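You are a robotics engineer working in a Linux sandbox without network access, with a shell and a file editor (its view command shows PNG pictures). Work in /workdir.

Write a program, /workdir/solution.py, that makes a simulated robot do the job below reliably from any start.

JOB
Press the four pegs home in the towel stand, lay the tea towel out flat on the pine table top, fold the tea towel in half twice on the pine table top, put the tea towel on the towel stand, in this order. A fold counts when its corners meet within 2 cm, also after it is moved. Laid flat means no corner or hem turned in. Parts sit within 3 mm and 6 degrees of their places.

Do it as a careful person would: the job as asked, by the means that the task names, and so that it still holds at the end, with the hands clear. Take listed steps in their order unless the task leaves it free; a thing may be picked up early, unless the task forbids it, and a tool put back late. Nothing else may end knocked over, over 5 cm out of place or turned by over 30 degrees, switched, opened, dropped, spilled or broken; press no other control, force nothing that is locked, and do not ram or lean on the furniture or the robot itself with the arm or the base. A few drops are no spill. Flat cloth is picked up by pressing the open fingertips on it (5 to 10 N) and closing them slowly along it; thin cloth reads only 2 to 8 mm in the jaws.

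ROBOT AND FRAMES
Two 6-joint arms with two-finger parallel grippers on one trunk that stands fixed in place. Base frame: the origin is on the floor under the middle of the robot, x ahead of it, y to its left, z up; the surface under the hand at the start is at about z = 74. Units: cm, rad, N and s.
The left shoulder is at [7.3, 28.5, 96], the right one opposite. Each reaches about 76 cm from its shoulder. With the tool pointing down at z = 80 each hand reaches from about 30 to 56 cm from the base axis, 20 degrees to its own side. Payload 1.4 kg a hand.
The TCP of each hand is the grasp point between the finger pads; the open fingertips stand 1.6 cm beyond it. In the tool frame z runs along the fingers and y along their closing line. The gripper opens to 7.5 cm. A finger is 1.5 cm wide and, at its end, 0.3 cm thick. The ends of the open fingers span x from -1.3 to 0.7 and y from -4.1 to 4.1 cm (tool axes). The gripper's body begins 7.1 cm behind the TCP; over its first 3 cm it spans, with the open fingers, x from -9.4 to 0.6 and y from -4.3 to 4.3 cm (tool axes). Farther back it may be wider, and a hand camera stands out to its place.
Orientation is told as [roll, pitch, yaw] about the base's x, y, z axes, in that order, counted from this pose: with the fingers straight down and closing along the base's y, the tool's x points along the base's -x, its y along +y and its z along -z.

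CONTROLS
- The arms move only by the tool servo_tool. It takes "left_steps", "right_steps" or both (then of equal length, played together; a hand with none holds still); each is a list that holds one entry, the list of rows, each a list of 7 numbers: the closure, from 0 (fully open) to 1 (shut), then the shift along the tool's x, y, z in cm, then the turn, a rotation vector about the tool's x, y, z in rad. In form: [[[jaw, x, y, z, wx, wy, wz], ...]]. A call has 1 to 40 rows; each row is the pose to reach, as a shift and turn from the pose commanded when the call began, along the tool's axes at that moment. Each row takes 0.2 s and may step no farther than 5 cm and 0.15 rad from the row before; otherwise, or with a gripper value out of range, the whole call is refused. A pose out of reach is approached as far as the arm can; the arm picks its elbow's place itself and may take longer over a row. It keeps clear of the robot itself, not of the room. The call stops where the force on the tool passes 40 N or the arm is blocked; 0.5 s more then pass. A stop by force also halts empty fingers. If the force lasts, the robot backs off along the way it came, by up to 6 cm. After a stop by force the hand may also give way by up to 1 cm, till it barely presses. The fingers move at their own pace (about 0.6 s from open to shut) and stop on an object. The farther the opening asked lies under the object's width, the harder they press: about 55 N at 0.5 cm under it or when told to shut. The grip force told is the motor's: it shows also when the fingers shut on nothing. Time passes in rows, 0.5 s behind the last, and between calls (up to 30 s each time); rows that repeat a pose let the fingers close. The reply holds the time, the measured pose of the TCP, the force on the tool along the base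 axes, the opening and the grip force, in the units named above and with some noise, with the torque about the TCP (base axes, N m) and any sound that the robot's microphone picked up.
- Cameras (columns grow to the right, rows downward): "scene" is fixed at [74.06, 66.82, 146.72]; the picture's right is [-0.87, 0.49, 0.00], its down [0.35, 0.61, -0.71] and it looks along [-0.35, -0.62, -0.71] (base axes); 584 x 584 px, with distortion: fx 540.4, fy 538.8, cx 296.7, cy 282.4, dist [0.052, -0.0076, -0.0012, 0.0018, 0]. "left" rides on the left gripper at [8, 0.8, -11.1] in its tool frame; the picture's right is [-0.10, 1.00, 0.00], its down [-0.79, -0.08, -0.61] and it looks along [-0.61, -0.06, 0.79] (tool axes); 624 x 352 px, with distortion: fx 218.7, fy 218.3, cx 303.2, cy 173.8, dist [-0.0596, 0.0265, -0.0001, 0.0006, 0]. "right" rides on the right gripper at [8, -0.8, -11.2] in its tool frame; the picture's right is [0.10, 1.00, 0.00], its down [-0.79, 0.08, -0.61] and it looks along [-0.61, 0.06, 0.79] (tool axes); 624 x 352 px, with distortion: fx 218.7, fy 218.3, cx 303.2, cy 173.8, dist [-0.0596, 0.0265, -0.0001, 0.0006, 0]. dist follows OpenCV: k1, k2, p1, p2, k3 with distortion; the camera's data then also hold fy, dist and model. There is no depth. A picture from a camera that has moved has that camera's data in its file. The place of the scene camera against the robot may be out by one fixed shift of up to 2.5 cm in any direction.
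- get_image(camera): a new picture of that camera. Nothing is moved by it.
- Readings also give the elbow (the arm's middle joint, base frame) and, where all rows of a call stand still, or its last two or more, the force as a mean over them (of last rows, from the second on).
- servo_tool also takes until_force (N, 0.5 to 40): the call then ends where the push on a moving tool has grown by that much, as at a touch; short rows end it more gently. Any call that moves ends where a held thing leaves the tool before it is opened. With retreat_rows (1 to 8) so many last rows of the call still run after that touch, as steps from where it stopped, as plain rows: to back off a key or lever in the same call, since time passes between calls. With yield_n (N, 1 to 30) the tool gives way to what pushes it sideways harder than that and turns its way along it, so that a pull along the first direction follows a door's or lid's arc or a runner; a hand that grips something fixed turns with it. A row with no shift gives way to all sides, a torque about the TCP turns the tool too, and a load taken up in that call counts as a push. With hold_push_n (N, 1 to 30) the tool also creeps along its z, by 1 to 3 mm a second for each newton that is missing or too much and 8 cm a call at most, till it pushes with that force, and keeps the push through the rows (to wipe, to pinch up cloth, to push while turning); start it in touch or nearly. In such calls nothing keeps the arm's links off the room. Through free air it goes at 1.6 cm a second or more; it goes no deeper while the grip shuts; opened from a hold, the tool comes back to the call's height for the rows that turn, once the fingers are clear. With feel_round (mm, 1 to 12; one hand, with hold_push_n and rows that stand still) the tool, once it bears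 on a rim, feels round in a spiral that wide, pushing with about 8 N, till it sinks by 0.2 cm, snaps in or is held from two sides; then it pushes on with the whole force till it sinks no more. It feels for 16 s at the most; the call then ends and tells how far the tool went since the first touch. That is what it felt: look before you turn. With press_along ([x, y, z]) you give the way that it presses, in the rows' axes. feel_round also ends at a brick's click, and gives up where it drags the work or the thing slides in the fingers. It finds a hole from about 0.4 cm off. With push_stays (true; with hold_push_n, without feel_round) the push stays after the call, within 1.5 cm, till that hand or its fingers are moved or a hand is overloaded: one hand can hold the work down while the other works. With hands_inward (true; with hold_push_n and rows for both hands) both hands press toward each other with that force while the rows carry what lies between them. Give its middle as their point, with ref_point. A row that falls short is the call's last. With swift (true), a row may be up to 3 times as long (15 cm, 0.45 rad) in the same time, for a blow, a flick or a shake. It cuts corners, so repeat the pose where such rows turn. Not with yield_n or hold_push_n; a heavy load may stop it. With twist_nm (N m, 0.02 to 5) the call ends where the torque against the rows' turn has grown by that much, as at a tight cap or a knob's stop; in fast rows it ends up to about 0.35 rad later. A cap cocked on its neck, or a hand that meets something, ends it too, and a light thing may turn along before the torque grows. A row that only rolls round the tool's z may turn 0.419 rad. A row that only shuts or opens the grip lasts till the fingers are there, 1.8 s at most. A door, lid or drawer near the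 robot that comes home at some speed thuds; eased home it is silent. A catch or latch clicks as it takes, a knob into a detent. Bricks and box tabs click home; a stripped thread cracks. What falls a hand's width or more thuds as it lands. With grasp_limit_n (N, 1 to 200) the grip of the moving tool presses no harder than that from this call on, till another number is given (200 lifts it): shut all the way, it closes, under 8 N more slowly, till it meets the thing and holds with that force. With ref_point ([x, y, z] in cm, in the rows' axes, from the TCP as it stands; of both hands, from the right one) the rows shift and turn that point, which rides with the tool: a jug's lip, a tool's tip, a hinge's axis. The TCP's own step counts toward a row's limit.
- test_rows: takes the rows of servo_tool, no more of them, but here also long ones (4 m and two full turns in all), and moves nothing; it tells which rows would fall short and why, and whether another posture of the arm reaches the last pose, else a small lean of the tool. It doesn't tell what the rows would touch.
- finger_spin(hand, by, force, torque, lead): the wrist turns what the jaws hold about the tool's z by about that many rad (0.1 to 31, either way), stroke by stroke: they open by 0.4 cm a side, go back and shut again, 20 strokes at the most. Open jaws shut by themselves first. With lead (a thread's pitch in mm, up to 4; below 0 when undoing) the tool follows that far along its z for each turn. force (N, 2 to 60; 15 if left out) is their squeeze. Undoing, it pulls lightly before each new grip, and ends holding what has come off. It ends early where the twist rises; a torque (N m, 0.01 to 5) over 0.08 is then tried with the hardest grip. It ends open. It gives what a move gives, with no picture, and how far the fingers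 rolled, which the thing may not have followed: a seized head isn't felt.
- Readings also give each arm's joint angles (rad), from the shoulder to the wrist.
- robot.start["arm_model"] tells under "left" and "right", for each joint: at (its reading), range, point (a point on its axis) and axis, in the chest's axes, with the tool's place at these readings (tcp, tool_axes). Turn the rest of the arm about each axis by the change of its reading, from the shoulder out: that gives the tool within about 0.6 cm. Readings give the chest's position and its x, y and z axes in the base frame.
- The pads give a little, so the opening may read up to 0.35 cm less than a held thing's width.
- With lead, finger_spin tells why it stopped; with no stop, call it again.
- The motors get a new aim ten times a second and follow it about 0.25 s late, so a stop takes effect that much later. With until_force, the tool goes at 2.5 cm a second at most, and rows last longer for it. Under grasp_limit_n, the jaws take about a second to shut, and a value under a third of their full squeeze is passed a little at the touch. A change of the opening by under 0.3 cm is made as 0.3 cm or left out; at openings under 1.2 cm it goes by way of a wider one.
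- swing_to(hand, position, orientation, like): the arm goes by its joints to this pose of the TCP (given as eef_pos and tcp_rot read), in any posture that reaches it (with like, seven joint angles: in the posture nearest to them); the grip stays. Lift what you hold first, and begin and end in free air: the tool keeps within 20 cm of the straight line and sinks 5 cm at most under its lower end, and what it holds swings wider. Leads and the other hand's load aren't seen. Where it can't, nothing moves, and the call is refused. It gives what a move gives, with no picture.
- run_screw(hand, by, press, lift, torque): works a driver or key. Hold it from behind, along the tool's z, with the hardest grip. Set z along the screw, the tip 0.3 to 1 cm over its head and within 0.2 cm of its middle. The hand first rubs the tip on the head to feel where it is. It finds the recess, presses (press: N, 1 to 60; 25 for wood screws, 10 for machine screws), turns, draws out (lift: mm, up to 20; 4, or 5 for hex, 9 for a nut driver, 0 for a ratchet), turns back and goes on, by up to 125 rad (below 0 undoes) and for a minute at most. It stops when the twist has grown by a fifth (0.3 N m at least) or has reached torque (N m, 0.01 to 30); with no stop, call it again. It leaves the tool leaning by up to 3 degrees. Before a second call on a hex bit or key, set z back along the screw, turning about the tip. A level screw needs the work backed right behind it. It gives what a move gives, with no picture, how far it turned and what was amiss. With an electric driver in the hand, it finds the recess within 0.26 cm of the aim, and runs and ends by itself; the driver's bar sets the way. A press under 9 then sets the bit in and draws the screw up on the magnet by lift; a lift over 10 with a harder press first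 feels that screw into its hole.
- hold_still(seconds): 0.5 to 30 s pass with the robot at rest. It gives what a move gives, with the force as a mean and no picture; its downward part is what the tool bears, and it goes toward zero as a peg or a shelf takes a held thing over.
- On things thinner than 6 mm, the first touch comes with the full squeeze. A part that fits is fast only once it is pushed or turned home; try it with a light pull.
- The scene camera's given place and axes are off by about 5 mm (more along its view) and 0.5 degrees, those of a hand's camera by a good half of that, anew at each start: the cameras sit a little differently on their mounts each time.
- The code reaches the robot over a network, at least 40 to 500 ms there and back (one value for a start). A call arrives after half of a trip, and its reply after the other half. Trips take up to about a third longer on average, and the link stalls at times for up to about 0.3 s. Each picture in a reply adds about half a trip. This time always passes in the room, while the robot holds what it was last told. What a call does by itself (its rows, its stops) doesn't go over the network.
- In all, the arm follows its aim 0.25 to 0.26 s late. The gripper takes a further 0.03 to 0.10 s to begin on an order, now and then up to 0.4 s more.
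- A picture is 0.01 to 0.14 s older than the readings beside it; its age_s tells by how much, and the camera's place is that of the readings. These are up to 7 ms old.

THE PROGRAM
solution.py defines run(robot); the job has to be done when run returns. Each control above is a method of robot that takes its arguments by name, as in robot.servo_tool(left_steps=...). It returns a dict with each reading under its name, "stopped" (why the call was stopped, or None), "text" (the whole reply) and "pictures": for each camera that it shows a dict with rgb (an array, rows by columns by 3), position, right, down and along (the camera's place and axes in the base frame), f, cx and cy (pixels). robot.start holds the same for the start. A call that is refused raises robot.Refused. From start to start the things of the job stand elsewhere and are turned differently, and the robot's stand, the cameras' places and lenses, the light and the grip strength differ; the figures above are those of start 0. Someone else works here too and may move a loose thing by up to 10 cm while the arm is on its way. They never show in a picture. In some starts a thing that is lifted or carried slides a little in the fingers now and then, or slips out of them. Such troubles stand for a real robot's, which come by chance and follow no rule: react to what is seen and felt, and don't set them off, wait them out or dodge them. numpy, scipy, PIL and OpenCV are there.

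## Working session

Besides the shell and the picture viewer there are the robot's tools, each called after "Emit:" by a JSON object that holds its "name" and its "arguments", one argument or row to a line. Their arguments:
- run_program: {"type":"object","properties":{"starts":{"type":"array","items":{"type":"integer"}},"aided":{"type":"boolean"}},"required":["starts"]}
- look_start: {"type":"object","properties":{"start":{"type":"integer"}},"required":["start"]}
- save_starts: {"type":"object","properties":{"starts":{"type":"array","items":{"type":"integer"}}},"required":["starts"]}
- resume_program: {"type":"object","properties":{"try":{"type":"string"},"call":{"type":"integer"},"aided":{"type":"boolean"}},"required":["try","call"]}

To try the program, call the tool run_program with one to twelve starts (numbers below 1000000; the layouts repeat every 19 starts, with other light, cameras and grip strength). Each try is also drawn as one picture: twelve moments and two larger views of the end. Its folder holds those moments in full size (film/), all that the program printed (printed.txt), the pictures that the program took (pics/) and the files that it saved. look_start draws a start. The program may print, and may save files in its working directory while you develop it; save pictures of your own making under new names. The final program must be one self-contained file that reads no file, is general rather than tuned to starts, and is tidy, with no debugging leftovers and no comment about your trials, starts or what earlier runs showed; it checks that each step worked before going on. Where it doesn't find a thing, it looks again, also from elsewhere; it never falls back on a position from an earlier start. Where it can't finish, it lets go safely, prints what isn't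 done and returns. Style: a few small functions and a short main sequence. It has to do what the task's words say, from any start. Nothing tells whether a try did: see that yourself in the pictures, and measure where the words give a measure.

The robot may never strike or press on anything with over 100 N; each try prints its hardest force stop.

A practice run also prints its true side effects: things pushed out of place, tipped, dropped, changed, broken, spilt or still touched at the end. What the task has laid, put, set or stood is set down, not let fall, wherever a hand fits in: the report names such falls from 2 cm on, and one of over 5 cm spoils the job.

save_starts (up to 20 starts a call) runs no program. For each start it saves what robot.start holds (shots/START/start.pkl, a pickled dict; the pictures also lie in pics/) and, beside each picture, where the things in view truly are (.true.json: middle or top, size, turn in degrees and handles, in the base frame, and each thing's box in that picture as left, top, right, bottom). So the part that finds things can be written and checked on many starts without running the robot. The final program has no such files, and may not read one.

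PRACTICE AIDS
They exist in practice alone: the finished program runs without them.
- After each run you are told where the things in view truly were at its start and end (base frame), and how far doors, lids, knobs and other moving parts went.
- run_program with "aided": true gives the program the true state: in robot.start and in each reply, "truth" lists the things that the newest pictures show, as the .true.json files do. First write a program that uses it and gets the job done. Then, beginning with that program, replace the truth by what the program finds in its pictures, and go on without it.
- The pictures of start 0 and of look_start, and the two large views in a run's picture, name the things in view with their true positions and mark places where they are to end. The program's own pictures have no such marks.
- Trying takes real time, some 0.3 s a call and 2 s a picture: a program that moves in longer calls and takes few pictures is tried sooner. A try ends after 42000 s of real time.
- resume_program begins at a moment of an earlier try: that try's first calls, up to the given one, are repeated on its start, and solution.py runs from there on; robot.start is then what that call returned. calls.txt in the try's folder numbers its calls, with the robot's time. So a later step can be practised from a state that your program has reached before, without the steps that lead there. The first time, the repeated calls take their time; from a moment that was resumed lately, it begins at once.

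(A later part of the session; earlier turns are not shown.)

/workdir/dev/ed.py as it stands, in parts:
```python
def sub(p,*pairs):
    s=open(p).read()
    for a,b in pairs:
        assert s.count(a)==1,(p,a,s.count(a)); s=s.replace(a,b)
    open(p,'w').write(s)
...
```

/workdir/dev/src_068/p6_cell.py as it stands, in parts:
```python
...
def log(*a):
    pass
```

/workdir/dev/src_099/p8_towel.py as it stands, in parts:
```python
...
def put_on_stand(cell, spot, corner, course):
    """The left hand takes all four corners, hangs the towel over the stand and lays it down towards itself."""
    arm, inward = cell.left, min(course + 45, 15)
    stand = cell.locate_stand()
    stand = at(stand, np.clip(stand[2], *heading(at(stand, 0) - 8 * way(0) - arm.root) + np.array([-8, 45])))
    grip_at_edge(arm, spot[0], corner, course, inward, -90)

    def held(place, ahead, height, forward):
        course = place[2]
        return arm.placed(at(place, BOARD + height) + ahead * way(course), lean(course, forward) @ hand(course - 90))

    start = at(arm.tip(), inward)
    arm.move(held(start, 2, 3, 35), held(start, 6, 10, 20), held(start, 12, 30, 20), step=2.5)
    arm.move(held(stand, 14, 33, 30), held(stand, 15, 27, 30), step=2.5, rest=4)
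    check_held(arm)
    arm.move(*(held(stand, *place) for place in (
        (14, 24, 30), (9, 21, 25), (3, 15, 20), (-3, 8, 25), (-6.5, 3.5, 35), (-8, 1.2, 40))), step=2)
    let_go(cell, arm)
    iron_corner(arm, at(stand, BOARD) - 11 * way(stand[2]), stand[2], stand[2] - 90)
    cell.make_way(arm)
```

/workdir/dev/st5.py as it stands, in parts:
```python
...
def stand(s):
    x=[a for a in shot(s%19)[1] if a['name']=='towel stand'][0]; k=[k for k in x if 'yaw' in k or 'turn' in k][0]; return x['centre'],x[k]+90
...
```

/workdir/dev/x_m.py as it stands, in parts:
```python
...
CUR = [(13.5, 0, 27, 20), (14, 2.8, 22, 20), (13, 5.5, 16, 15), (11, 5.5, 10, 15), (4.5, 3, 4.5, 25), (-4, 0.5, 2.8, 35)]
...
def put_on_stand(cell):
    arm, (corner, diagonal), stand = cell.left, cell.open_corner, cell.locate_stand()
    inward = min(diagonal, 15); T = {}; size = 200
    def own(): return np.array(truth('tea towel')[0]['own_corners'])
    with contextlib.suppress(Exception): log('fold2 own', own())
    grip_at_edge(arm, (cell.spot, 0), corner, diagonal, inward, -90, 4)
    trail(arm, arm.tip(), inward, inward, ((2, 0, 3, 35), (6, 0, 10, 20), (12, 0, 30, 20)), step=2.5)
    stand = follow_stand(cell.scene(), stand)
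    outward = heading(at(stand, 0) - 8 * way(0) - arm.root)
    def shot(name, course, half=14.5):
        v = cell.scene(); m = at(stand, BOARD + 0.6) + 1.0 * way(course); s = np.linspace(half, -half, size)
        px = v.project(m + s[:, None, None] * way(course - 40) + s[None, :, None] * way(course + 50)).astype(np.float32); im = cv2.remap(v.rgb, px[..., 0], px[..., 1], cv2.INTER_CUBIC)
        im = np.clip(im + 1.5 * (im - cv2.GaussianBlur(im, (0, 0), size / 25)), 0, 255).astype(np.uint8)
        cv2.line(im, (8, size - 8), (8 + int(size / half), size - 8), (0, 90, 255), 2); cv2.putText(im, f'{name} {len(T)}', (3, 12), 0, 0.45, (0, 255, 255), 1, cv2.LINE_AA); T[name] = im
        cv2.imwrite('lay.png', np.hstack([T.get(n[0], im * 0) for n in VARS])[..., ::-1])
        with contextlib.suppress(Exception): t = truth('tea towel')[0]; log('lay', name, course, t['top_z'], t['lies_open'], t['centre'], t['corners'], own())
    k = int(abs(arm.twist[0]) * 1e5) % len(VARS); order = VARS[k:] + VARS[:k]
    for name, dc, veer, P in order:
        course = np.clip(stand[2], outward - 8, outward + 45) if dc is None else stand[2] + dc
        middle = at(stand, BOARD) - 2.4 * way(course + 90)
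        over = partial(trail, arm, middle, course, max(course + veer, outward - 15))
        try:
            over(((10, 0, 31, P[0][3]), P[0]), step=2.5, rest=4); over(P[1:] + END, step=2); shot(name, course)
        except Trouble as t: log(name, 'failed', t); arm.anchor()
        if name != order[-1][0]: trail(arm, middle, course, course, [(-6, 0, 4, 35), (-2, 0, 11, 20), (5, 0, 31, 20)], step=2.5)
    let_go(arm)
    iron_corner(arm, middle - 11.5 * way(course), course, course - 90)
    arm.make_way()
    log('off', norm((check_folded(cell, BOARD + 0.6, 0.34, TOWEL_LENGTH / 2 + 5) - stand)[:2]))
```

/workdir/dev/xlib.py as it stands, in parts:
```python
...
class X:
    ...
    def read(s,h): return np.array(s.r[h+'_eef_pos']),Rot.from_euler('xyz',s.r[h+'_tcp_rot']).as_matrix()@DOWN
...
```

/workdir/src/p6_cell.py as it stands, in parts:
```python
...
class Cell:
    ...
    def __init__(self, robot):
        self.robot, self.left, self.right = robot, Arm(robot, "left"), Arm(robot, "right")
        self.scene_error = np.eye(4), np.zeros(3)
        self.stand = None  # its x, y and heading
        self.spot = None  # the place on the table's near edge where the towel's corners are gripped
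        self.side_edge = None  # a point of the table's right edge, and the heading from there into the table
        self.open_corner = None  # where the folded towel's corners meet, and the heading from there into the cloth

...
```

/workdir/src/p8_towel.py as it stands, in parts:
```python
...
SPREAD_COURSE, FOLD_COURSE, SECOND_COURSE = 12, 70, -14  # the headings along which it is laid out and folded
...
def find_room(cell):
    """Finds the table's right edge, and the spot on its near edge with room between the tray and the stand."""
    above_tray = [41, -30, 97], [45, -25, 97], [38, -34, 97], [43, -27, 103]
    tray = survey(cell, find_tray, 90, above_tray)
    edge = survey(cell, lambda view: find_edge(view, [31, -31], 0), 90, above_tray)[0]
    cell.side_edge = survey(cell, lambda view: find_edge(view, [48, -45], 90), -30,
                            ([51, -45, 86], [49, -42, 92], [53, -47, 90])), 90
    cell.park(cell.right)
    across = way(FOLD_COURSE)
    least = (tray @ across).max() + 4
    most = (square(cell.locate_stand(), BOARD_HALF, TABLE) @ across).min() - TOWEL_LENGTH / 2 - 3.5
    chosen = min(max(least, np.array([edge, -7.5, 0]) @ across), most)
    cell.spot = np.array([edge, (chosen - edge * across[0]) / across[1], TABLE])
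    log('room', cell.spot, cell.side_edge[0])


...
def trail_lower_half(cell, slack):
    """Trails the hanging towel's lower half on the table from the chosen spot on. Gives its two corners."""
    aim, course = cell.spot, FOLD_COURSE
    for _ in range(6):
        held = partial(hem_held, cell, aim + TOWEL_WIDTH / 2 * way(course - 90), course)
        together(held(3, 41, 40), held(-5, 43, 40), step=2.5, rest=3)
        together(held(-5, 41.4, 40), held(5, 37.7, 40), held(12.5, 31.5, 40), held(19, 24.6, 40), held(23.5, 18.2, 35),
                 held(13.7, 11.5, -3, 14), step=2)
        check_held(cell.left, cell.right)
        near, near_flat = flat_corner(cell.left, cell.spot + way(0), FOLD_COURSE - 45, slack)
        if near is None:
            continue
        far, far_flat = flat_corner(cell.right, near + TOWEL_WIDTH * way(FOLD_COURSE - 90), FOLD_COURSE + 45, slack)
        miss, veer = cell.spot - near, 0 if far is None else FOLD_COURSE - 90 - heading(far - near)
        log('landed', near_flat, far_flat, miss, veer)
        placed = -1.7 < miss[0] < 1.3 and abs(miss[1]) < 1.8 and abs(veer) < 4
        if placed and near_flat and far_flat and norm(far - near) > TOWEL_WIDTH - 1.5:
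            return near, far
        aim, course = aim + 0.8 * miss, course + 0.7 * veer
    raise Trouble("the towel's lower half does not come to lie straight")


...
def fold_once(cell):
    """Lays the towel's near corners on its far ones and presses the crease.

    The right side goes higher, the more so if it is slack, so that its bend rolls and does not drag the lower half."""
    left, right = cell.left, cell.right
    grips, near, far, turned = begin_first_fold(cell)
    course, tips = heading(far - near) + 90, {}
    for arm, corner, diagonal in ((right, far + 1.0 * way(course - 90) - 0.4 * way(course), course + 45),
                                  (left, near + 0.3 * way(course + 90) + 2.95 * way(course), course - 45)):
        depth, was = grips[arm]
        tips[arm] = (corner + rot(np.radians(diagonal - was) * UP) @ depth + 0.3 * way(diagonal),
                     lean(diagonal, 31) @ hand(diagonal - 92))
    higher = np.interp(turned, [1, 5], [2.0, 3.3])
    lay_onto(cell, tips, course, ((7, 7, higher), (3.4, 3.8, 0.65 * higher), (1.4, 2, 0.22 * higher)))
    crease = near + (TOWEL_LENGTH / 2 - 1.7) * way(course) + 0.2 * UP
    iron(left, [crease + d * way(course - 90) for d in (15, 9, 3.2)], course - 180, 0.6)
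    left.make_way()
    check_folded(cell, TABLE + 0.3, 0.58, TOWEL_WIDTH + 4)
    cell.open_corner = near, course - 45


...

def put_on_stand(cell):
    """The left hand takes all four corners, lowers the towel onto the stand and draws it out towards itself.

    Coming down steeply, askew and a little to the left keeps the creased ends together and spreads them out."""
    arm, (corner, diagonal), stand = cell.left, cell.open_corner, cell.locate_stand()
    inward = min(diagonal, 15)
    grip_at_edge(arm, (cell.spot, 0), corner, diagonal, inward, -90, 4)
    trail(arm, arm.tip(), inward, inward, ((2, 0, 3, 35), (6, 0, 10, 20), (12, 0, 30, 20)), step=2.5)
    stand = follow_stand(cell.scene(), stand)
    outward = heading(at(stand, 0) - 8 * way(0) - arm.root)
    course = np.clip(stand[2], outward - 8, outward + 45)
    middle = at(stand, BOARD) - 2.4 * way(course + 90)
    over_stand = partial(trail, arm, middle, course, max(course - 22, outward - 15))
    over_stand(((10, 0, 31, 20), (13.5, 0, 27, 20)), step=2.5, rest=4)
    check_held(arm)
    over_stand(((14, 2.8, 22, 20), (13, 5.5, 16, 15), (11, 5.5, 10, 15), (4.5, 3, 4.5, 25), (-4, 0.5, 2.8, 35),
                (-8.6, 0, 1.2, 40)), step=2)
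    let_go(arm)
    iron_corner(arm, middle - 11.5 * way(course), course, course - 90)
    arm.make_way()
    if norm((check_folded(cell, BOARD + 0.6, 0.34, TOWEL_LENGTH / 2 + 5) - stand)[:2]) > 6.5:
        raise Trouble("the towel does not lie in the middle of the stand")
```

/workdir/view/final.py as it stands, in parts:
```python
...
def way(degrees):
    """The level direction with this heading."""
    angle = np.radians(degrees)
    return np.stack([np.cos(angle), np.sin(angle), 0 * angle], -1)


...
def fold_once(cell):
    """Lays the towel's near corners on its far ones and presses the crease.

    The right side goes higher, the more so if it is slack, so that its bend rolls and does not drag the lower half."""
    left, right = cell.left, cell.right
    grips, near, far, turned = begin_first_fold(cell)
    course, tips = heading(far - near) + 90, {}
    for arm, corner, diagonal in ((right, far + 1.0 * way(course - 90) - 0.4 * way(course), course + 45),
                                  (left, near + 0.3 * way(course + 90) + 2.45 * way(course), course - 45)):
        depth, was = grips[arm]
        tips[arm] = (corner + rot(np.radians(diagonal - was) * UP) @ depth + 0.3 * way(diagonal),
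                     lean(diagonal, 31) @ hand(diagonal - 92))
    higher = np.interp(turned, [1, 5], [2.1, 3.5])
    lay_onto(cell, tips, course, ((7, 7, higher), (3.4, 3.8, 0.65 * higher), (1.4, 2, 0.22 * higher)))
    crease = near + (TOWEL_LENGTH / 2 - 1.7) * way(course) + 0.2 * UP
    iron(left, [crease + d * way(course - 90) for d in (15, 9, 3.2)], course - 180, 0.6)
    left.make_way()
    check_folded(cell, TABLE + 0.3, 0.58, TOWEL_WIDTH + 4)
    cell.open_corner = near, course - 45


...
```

View /workdir/view/a.png

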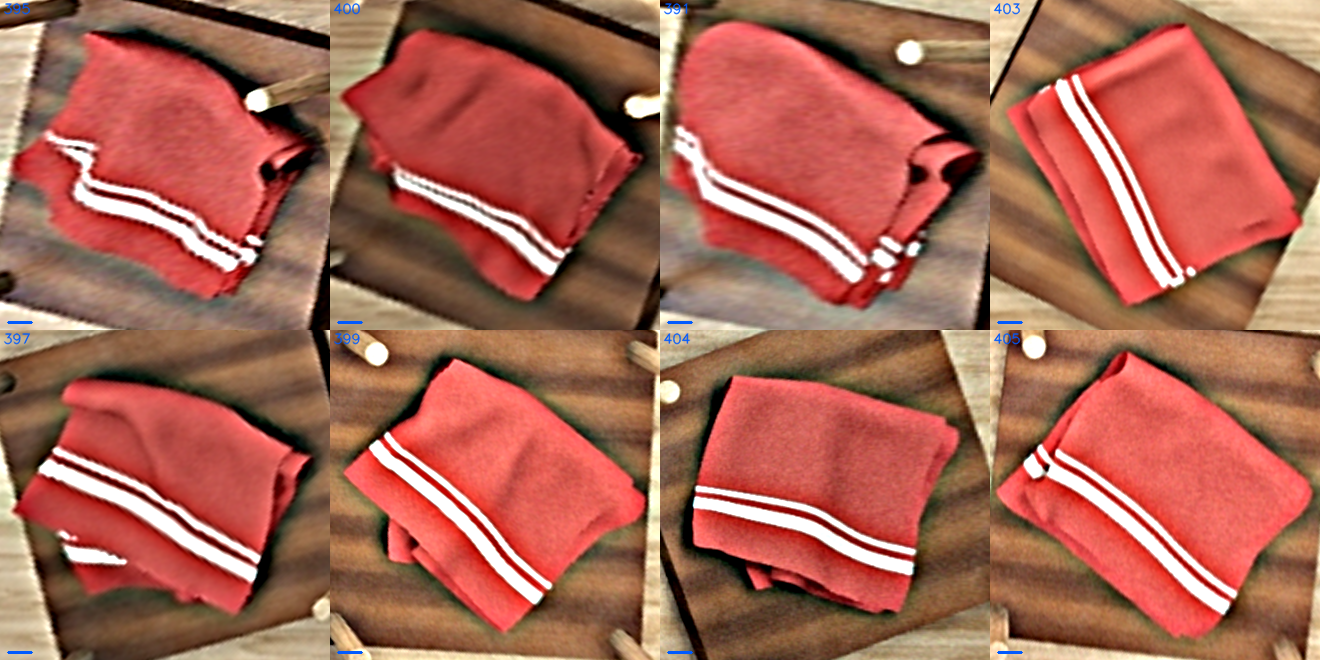

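```bash
cd /workdir; grep -h "real s" runs/187_start*/printed.txt | tr '\n' ' '; echo; ls -lt dev/x_*.py | head -14; for f in $(ls -t dev/x_*.py | sed -n 2,7p); do echo "== $f"; grep -n "VARS\|^[A-Z_]* = " $f | cut -c1-330; done; cat build.sh; head -5 dev/x_m.py; ls -lt dev/*.py | head -8
```

```text
real s 2128 real s 2353 real s 2230 real s 2183 real s 1421 real s 2066 real s 2333 real s 2131 real s 2099 real s 2085 real s 2246 real s 2137 
-rw-r--r-- 1 agent agent 3143 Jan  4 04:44 dev/x_m.py
-rw-r--r-- 1 agent agent 2728 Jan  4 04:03 dev/x_r.py
-rw-r--r-- 1 agent agent 1762 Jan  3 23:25 dev/x_l3.py
-rw-r--r-- 1 agent agent 2582 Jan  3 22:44 dev/x_l2.py
-rw-r--r-- 1 agent agent 2808 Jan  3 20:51 dev/x_f3.py
-rw-r--r-- 1 agent agent  869 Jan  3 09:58 dev/x_h.py
-rw-r--r-- 1 agent agent 1230 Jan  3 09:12 dev/x_t.py
-rw-r--r-- 1 agent agent 1508 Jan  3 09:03 dev/x_g.py
-rw-r--r-- 1 agent agent 2139 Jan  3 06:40 dev/x_f2.py
-rw-r--r-- 1 agent agent  904 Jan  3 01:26 dev/x_e.py
-rw-r--r-- 1 agent agent 1788 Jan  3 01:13 dev/x_lay.py
== dev/x_r.py
== dev/x_l3.py
== dev/x_l2.py
1:CUR = [(14, 2.5, 24, 30), (9, 5, 21, 25), (3, 4.2, 15, 20), (-3, 1.5, 8, 25), (-6.5, 0, 3.5, 35), (-8, 0, 1.2, 40)]
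== dev/x_f3.py
== dev/x_h.py
== dev/x_t.py
#!/bin/bash
cd /workdir; cat src/p*.py dev/debug.py "$@" > solution.py; python3 -m py_compile solution.py; date

END = [(-8.6, 0, 1.2, 40)]
CUR = [(13.5, 0, 27, 20), (14, 2.8, 22, 20), (13, 5.5, 16, 15), (11, 5.5, 10, 15), (4.5, 3, 4.5, 25), (-4, 0.5, 2.8, 35)]
SLACK = [(13, 2, 27, 20), (13, 7, 22, 20), (10.5, 12, 16, 15), (8, 12, 10, 15), (2, 8, 4.5, 25), (-4.5, 3, 2.8, 35)]
TAUT = [(13, 1, 27, 20), (12.5, 6, 24, 25), (8, 10.5, 20, 20), (2, 8.5, 14, 20), (-3.5, 4.2, 8, 25), (-6.8, 1.4, 3.5, 35)]
-rw-r--r-- 1 agent agent  1085 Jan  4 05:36 dev/room2.py
-rw-r--r-- 1 agent agent  3143 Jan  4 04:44 dev/x_m.py
-rw-r--r-- 1 agent agent   793 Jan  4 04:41 dev/f2v.py
-rw-r--r-- 1 agent agent  4012 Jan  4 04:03 dev/var.py
-rw-r--r-- 1 agent agent  2728 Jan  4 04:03 dev/x_r.py
-rw-r--r-- 1 agent agent   947 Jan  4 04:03 dev/f1v.py
-rw-r--r-- 1 agent agent   984 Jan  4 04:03 dev/cu2.py
-rw-r--r-- 1 agent agent  1248 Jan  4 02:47 dev/ft4.py
```

```bash
cd /workdir; cat dev/x_l2.py dev/x_l3.py; find runs -maxdepth 2 -name "*.png" ! -name film.png -newer dev/x_f3.py -printf "%TT %p\n" | sed 's/\.[0-9]* / /' | sort -k2 | awk '{print $2}' | tr '\n' ' ' | cut -c1-2500
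```

```text
CUR = [(14, 2.5, 24, 30), (9, 5, 21, 25), (3, 4.2, 15, 20), (-3, 1.5, 8, 25), (-6.5, 0, 3.5, 35), (-8, 0, 1.2, 40)]
def trail2(arm, middle, course, places, **o):
    fast = places[0] == 'swift'; places = places[fast:]
    P = list((arm.placed(at(middle, BOARD + p[2]) + p[0] * way(course) + F * p[1] * way(course + 90), lean(course + F * y, p[3]) @ hand(course + F * (y - 90))) for p in places for y in [p[4] if len(p) > 4 else -2 * p[1]]))
    if fast:
        Q = []
        for a, b in zip([arm.goal()] + P, P):
            n = 1 + int(max(norm(b[0] - a[0]) / 14.7, norm(rotvec(a[1].T @ b[1])) / 0.43)); Q += [between(a, b, (i + 1) / n) for i in range(n)]
        print(len(P), len(Q), play({arm: Q + Q[-1:]}, swift=True))
    else: arm.move(*P, **o)
def experiment(robot):
    cell = resumed(robot); arm = cell.left; arm.jaw = 1.0; stand = find_stand(cell.scene())
    course = np.clip(stand[2], *heading(at(stand, 0) - 8 * way(0) - arm.root) + np.array([-8, 45]))
    course += DC
    middle = at(stand, BOARD) - F * 2.9 * way(course + 90); T = []; size = 260
    def shot(name, h=0, half=15, v=None):
        v = v or cell.scene(); m = middle + (0.6 + h) * UP + F * 2.5 * way(course + 90) + (3 + h * 0.7) * way(course); s = np.linspace(half, -half, size)
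        a, b = (way(course), way(course + 90)) if h == 0 else (UP, unit(np.cross(UP, m - v.eye)))
        px = v.project(m + s[:, None, None] * a + s[None, :, None] * b).astype(np.float32); im = cv2.remap(v.rgb, px[..., 0], px[..., 1], cv2.INTER_CUBIC)
        im = np.clip(im + 1.5 * (im - cv2.GaussianBlur(im, (0, 0), size / 25)), 0, 255).astype(np.uint8)
        cv2.line(im, (8, size - 8), (8 + int(size / half), size - 8), (0, 90, 255), 2); cv2.putText(im, name, (3, 12), 0, 0.45, (0, 255, 255), 1, cv2.LINE_AA); T.append(im)
        cv2.imwrite('lay.png', np.hstack(T)[..., ::-1])
    go = partial(trail2, arm, middle, course)
    print('stand', stand, course)
    if STEP:
        eye = np.array([32, 3, 90.]); cell.right.move(cell.right.placed(eye, lean(heading(middle + 10 * way(course) - eye), 75) @ hand(heading(middle + 10 * way(course) - eye) - 180 * 0)))
    for name, legs in VARIANTS.items():
        go(legs[0], step=2.5, rest=4); legs = legs[1:]
        if STEP: shot('hang'); shot('hang R', 14, v=cell.right.look())
        for k, leg in enumerate(legs):
            go(leg, step=2)
            if STEP and k < len(legs) - 1: shot(f'{name} {k}'); shot('R', 8, v=cell.right.look())
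        shot(name)
        if name != list(VARIANTS)[-1]: go([(-3, 0, 10, 25), (5, 0, 20, 20), (12, 0, 30, 20)], step=2)
def experiment(robot):
    cell = resumed(robot); arm = cell.left; arm.jaw = 1.0; stand = cell.stand; T = []; size = 220
    course0 = np.clip(stand[2], *heading(at(stand, 0) - 8 * way(0) - arm.root) + np.array([-8, 45]))
    def shot(name, half=15):
        v = cell.scene(); m = at(stand, BOARD + 0.6) + 1.5 * way(course); s = np.linspace(half, -half, size)
        px = v.project(m + s[:, None, None] * way(course) + s[None, :, None] * way(course + 90)).astype(np.float32); im = cv2.remap(v.rgb, px[..., 0], px[..., 1], cv2.INTER_CUBIC)
        im = np.clip(im + 1.5 * (im - cv2.GaussianBlur(im, (0, 0), size / 25)), 0, 255).astype(np.uint8)
        cv2.line(im, (8, size - 8), (8 + int(size / half), size - 8), (0, 90, 255), 2); cv2.putText(im, name, (3, 12), 0, 0.45, (0, 255, 255), 1, cv2.LINE_AA); T.append(im)
        cv2.imwrite('lay.png', np.hstack(T)[..., ::-1])
    def go(places, **o):
        P = [arm.placed(at(middle, BOARD + p[2]) + p[0] * way(course) + p[1] * way(course + 90), lean(course + y + 90, p[5] if len(p) > 5 else 0) @ lean(course + y, p[3]) @ hand(course + y - 90)) for p in places for y in [p[4] if len(p) > 4 else -2 * p[1]]]
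        print([(round(np.degrees(np.arcsin(t[:, 2] @ way(course)))), round(np.degrees(np.arcsin(t[:, 2] @ way(course + 90))))) for _, t in P], end=' ') if SAY else 0
        arm.move(*P, **o)
    for name, (dc, hang, legs) in VARIANTS.items():
        course = course0 + dc; middle = at(stand, BOARD) - 2.4 * way(course + 90)
        try:
            go(hang, step=2.5, rest=4); go(legs, step=2); shot(name)
        except Trouble as t: print(name, 'failed'); arm.anchor()
        if name != list(VARIANTS)[-1]: go([(-3, 0, 10, 25), (5, 0, 20, 20), (10, 0, 30, 20)], step=2)
        print() if SAY else 0
runs/156_start323/crease.png runs/158_start326/crease.png runs/159_start259/lay.png runs/160_start259/lay.png runs/161_start259/lay.png runs/163_start259/lay.png runs/164_start259/lay.png runs/165_start259/lay.png runs/167_start345/lay.png runs/168_start345/lay.png runs/169_start259/lay.png runs/187_start376/lay.png runs/187_start384/lay.png runs/187_start388/lay.png runs/187_start389/lay.png runs/187_start391/lay.png runs/187_start395/lay.png runs/187_start397/lay.png runs/187_start398/lay.png runs/187_start399/lay.png runs/187_start400/lay.png runs/187_start404/lay.png 
```

```bash
cd /workdir; cp -r src src_bak29; python3 - <<'E'
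exec(open('dev/ed.py').read())
sub('src/p8_towel.py',
 ("2.95 * way(course)", "2.65 * way(course)"), ("[2.0, 3.3]", "[2.1, 3.5]"),
 ("    log('room'", "    cell.leeway = most - chosen + 1.1\n    log('room'"),
 ("placed = -1.7 < miss[0] < 1.3 and abs(miss[1]) < 1.8 and abs(veer) < 4\n        if placed and near_flat",
  "placed = -1.7 < miss[0] < 1.3 and abs(miss[1]) < 1.8 and -miss @ way(FOLD_COURSE) < cell.leeway\n        if placed and abs(veer) < 4 and near_flat"))
sub('src/p6_cell.py', ("        self.side_edge = None", "        self.leeway = None  # how much nearer to the stand than that a corner may lie\n        self.side_edge = None"))
s=open('dev/x_m.py').read()
a=s.index('END =');b=s.index('def put_on_stand')
s=s[:a]+'''CUR = [(13.5, 0, 27, 20), (14, 2.8, 22, 20), (13, 5.5, 16, 15), (11, 5.5, 10, 15), (4.5, 3, 4.5, 25), (-4, 0.5, 2.8, 35)]
END = [(-8.6, 0, 1.2, 40)]
S0, S1, S3, S6 = (lambda d: 0), (lambda d: 0.25 * max(d - 7, 0)), (lambda d: 2.5 + 0.08 * d), (lambda d: 5 + 0.11 * d)
VARS = [('cur', S0, END), ('s3', S3, END), ('s6', S6, END), ('s1long', S1, [(-10.8, 0, 1.2, 40)]), ('s3long', S3, [(-10.6, -1, 1.2, 40)]), ('s6long', S6, [(-10.6, -2, 1.2, 40)]),
        ('s3tug', S3, [(-11, -3.5, 2.2, 35), (-10, 0, 1.2, 40)]), ('s3bounce', S3, [(-8, 0, 3, 35), (-5.5, -0.5, 11, 25), (-8.5, -0.5, 5, 30), (-10.3, -0.5, 1.2, 40)])]
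'''+s[b:]
s=s.replace('''for name, dc, veer, P in order:
        course = np.clip(stand[2], outward - 8, outward + 45) if dc is None else stand[2] + dc''','''for name, S, end in order:
        course = np.clip(stand[2], outward - 8, outward + 45); d = max(course - stand[2], 0); veer = -22
        P = [(p[0] - w * S(d) * np.sin(np.radians(d)) * 0.7, p[1] - w * S(d), *p[2:]) for p, w in zip(CUR, (1, 1, 1, 1, 0.65, 0.25))]''')
s=s.replace("over(((10, 0, 31, P[0][3]), P[0])","over(((10, P[0][1], 31, P[0][3]), P[0])").replace("P[1:] + END","P[1:] + end")
s=s.replace("way(course - 40)","way(stand[2])").replace("way(course + 50)","way(stand[2] + 90)").replace(" + 1.0 * way(course); s","; s").replace("half=14.5","half=15")
open('dev/x_n.py','w').write(s)
E
cat dev/x_n.py; ./build.sh dev/x_n.py
```

```text
CUR = [(13.5, 0, 27, 20), (14, 2.8, 22, 20), (13, 5.5, 16, 15), (11, 5.5, 10, 15), (4.5, 3, 4.5, 25), (-4, 0.5, 2.8, 35)]
END = [(-8.6, 0, 1.2, 40)]
S0, S1, S3, S6 = (lambda d: 0), (lambda d: 0.25 * max(d - 7, 0)), (lambda d: 2.5 + 0.08 * d), (lambda d: 5 + 0.11 * d)
VARS = [('cur', S0, END), ('s3', S3, END), ('s6', S6, END), ('s1long', S1, [(-10.8, 0, 1.2, 40)]), ('s3long', S3, [(-10.6, -1, 1.2, 40)]), ('s6long', S6, [(-10.6, -2, 1.2, 40)]),
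        ('s3tug', S3, [(-11, -3.5, 2.2, 35), (-10, 0, 1.2, 40)]), ('s3bounce', S3, [(-8, 0, 3, 35), (-5.5, -0.5, 11, 25), (-8.5, -0.5, 5, 30), (-10.3, -0.5, 1.2, 40)])]
def put_on_stand(cell):
    arm, (corner, diagonal), stand = cell.left, cell.open_corner, cell.locate_stand()
    inward = min(diagonal, 15); T = {}; size = 200
    def own(): return np.array(truth('tea towel')[0]['own_corners'])
    with contextlib.suppress(Exception): log('fold2 own', own())
    grip_at_edge(arm, (cell.spot, 0), corner, diagonal, inward, -90, 4)
    trail(arm, arm.tip(), inward, inward, ((2, 0, 3, 35), (6, 0, 10, 20), (12, 0, 30, 20)), step=2.5)
    stand = follow_stand(cell.scene(), stand)
    outward = heading(at(stand, 0) - 8 * way(0) - arm.root)
    def shot(name, course, half=15):
        v = cell.scene(); m = at(stand, BOARD + 0.6); s = np.linspace(half, -half, size)
        px = v.project(m + s[:, None, None] * way(stand[2]) + s[None, :, None] * way(stand[2] + 90)).astype(np.float32); im = cv2.remap(v.rgb, px[..., 0], px[..., 1], cv2.INTER_CUBIC)
        im = np.clip(im + 1.5 * (im - cv2.GaussianBlur(im, (0, 0), size / 25)), 0, 255).astype(np.uint8)
        cv2.line(im, (8, size - 8), (8 + int(size / half), size - 8), (0, 90, 255), 2); cv2.putText(im, f'{name} {len(T)}', (3, 12), 0, 0.45, (0, 255, 255), 1, cv2.LINE_AA); T[name] = im
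        cv2.imwrite('lay.png', np.hstack([T.get(n[0], im * 0) for n in VARS])[..., ::-1])
        with contextlib.suppress(Exception): t = truth('tea towel')[0]; log('lay', name, course, t['top_z'], t['lies_open'], t['centre'], t['corners'], own())
    k = int(abs(arm.twist[0]) * 1e5) % len(VARS); order = VARS[k:] + VARS[:k]
    for name, S, end in order:
        course = np.clip(stand[2], outward - 8, outward + 45); d = max(course - stand[2], 0); veer = -22
        P = [(p[0] - w * S(d) * np.sin(np.radians(d)) * 0.7, p[1] - w * S(d), *p[2:]) for p, w in zip(CUR, (1, 1, 1, 1, 0.65, 0.25))]
        middle = at(stand, BOARD) - 2.4 * way(course + 90)
        over = partial(trail, arm, middle, course, max(course + veer, outward - 15))
        try:
            over(((10, P[0][1], 31, P[0][3]), P[0]), step=2.5, rest=4); over(P[1:] + end, step=2); shot(name, course)
        except Trouble as t: log(name, 'failed', t); arm.anchor()
        if name != order[-1][0]: trail(arm, middle, course, course, [(-6, 0, 4, 35), (-2, 0, 11, 20), (5, 0, 31, 20)], step=2.5)
    let_go(arm)
    iron_corner(arm, middle - 11.5 * way(course), course, course - 90)
    arm.make_way()
    log('off', norm((check_folded(cell, BOARD + 0.6, 0.34, TOWEL_LENGTH / 2 + 5) - stand)[:2]))
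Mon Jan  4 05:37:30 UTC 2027
```

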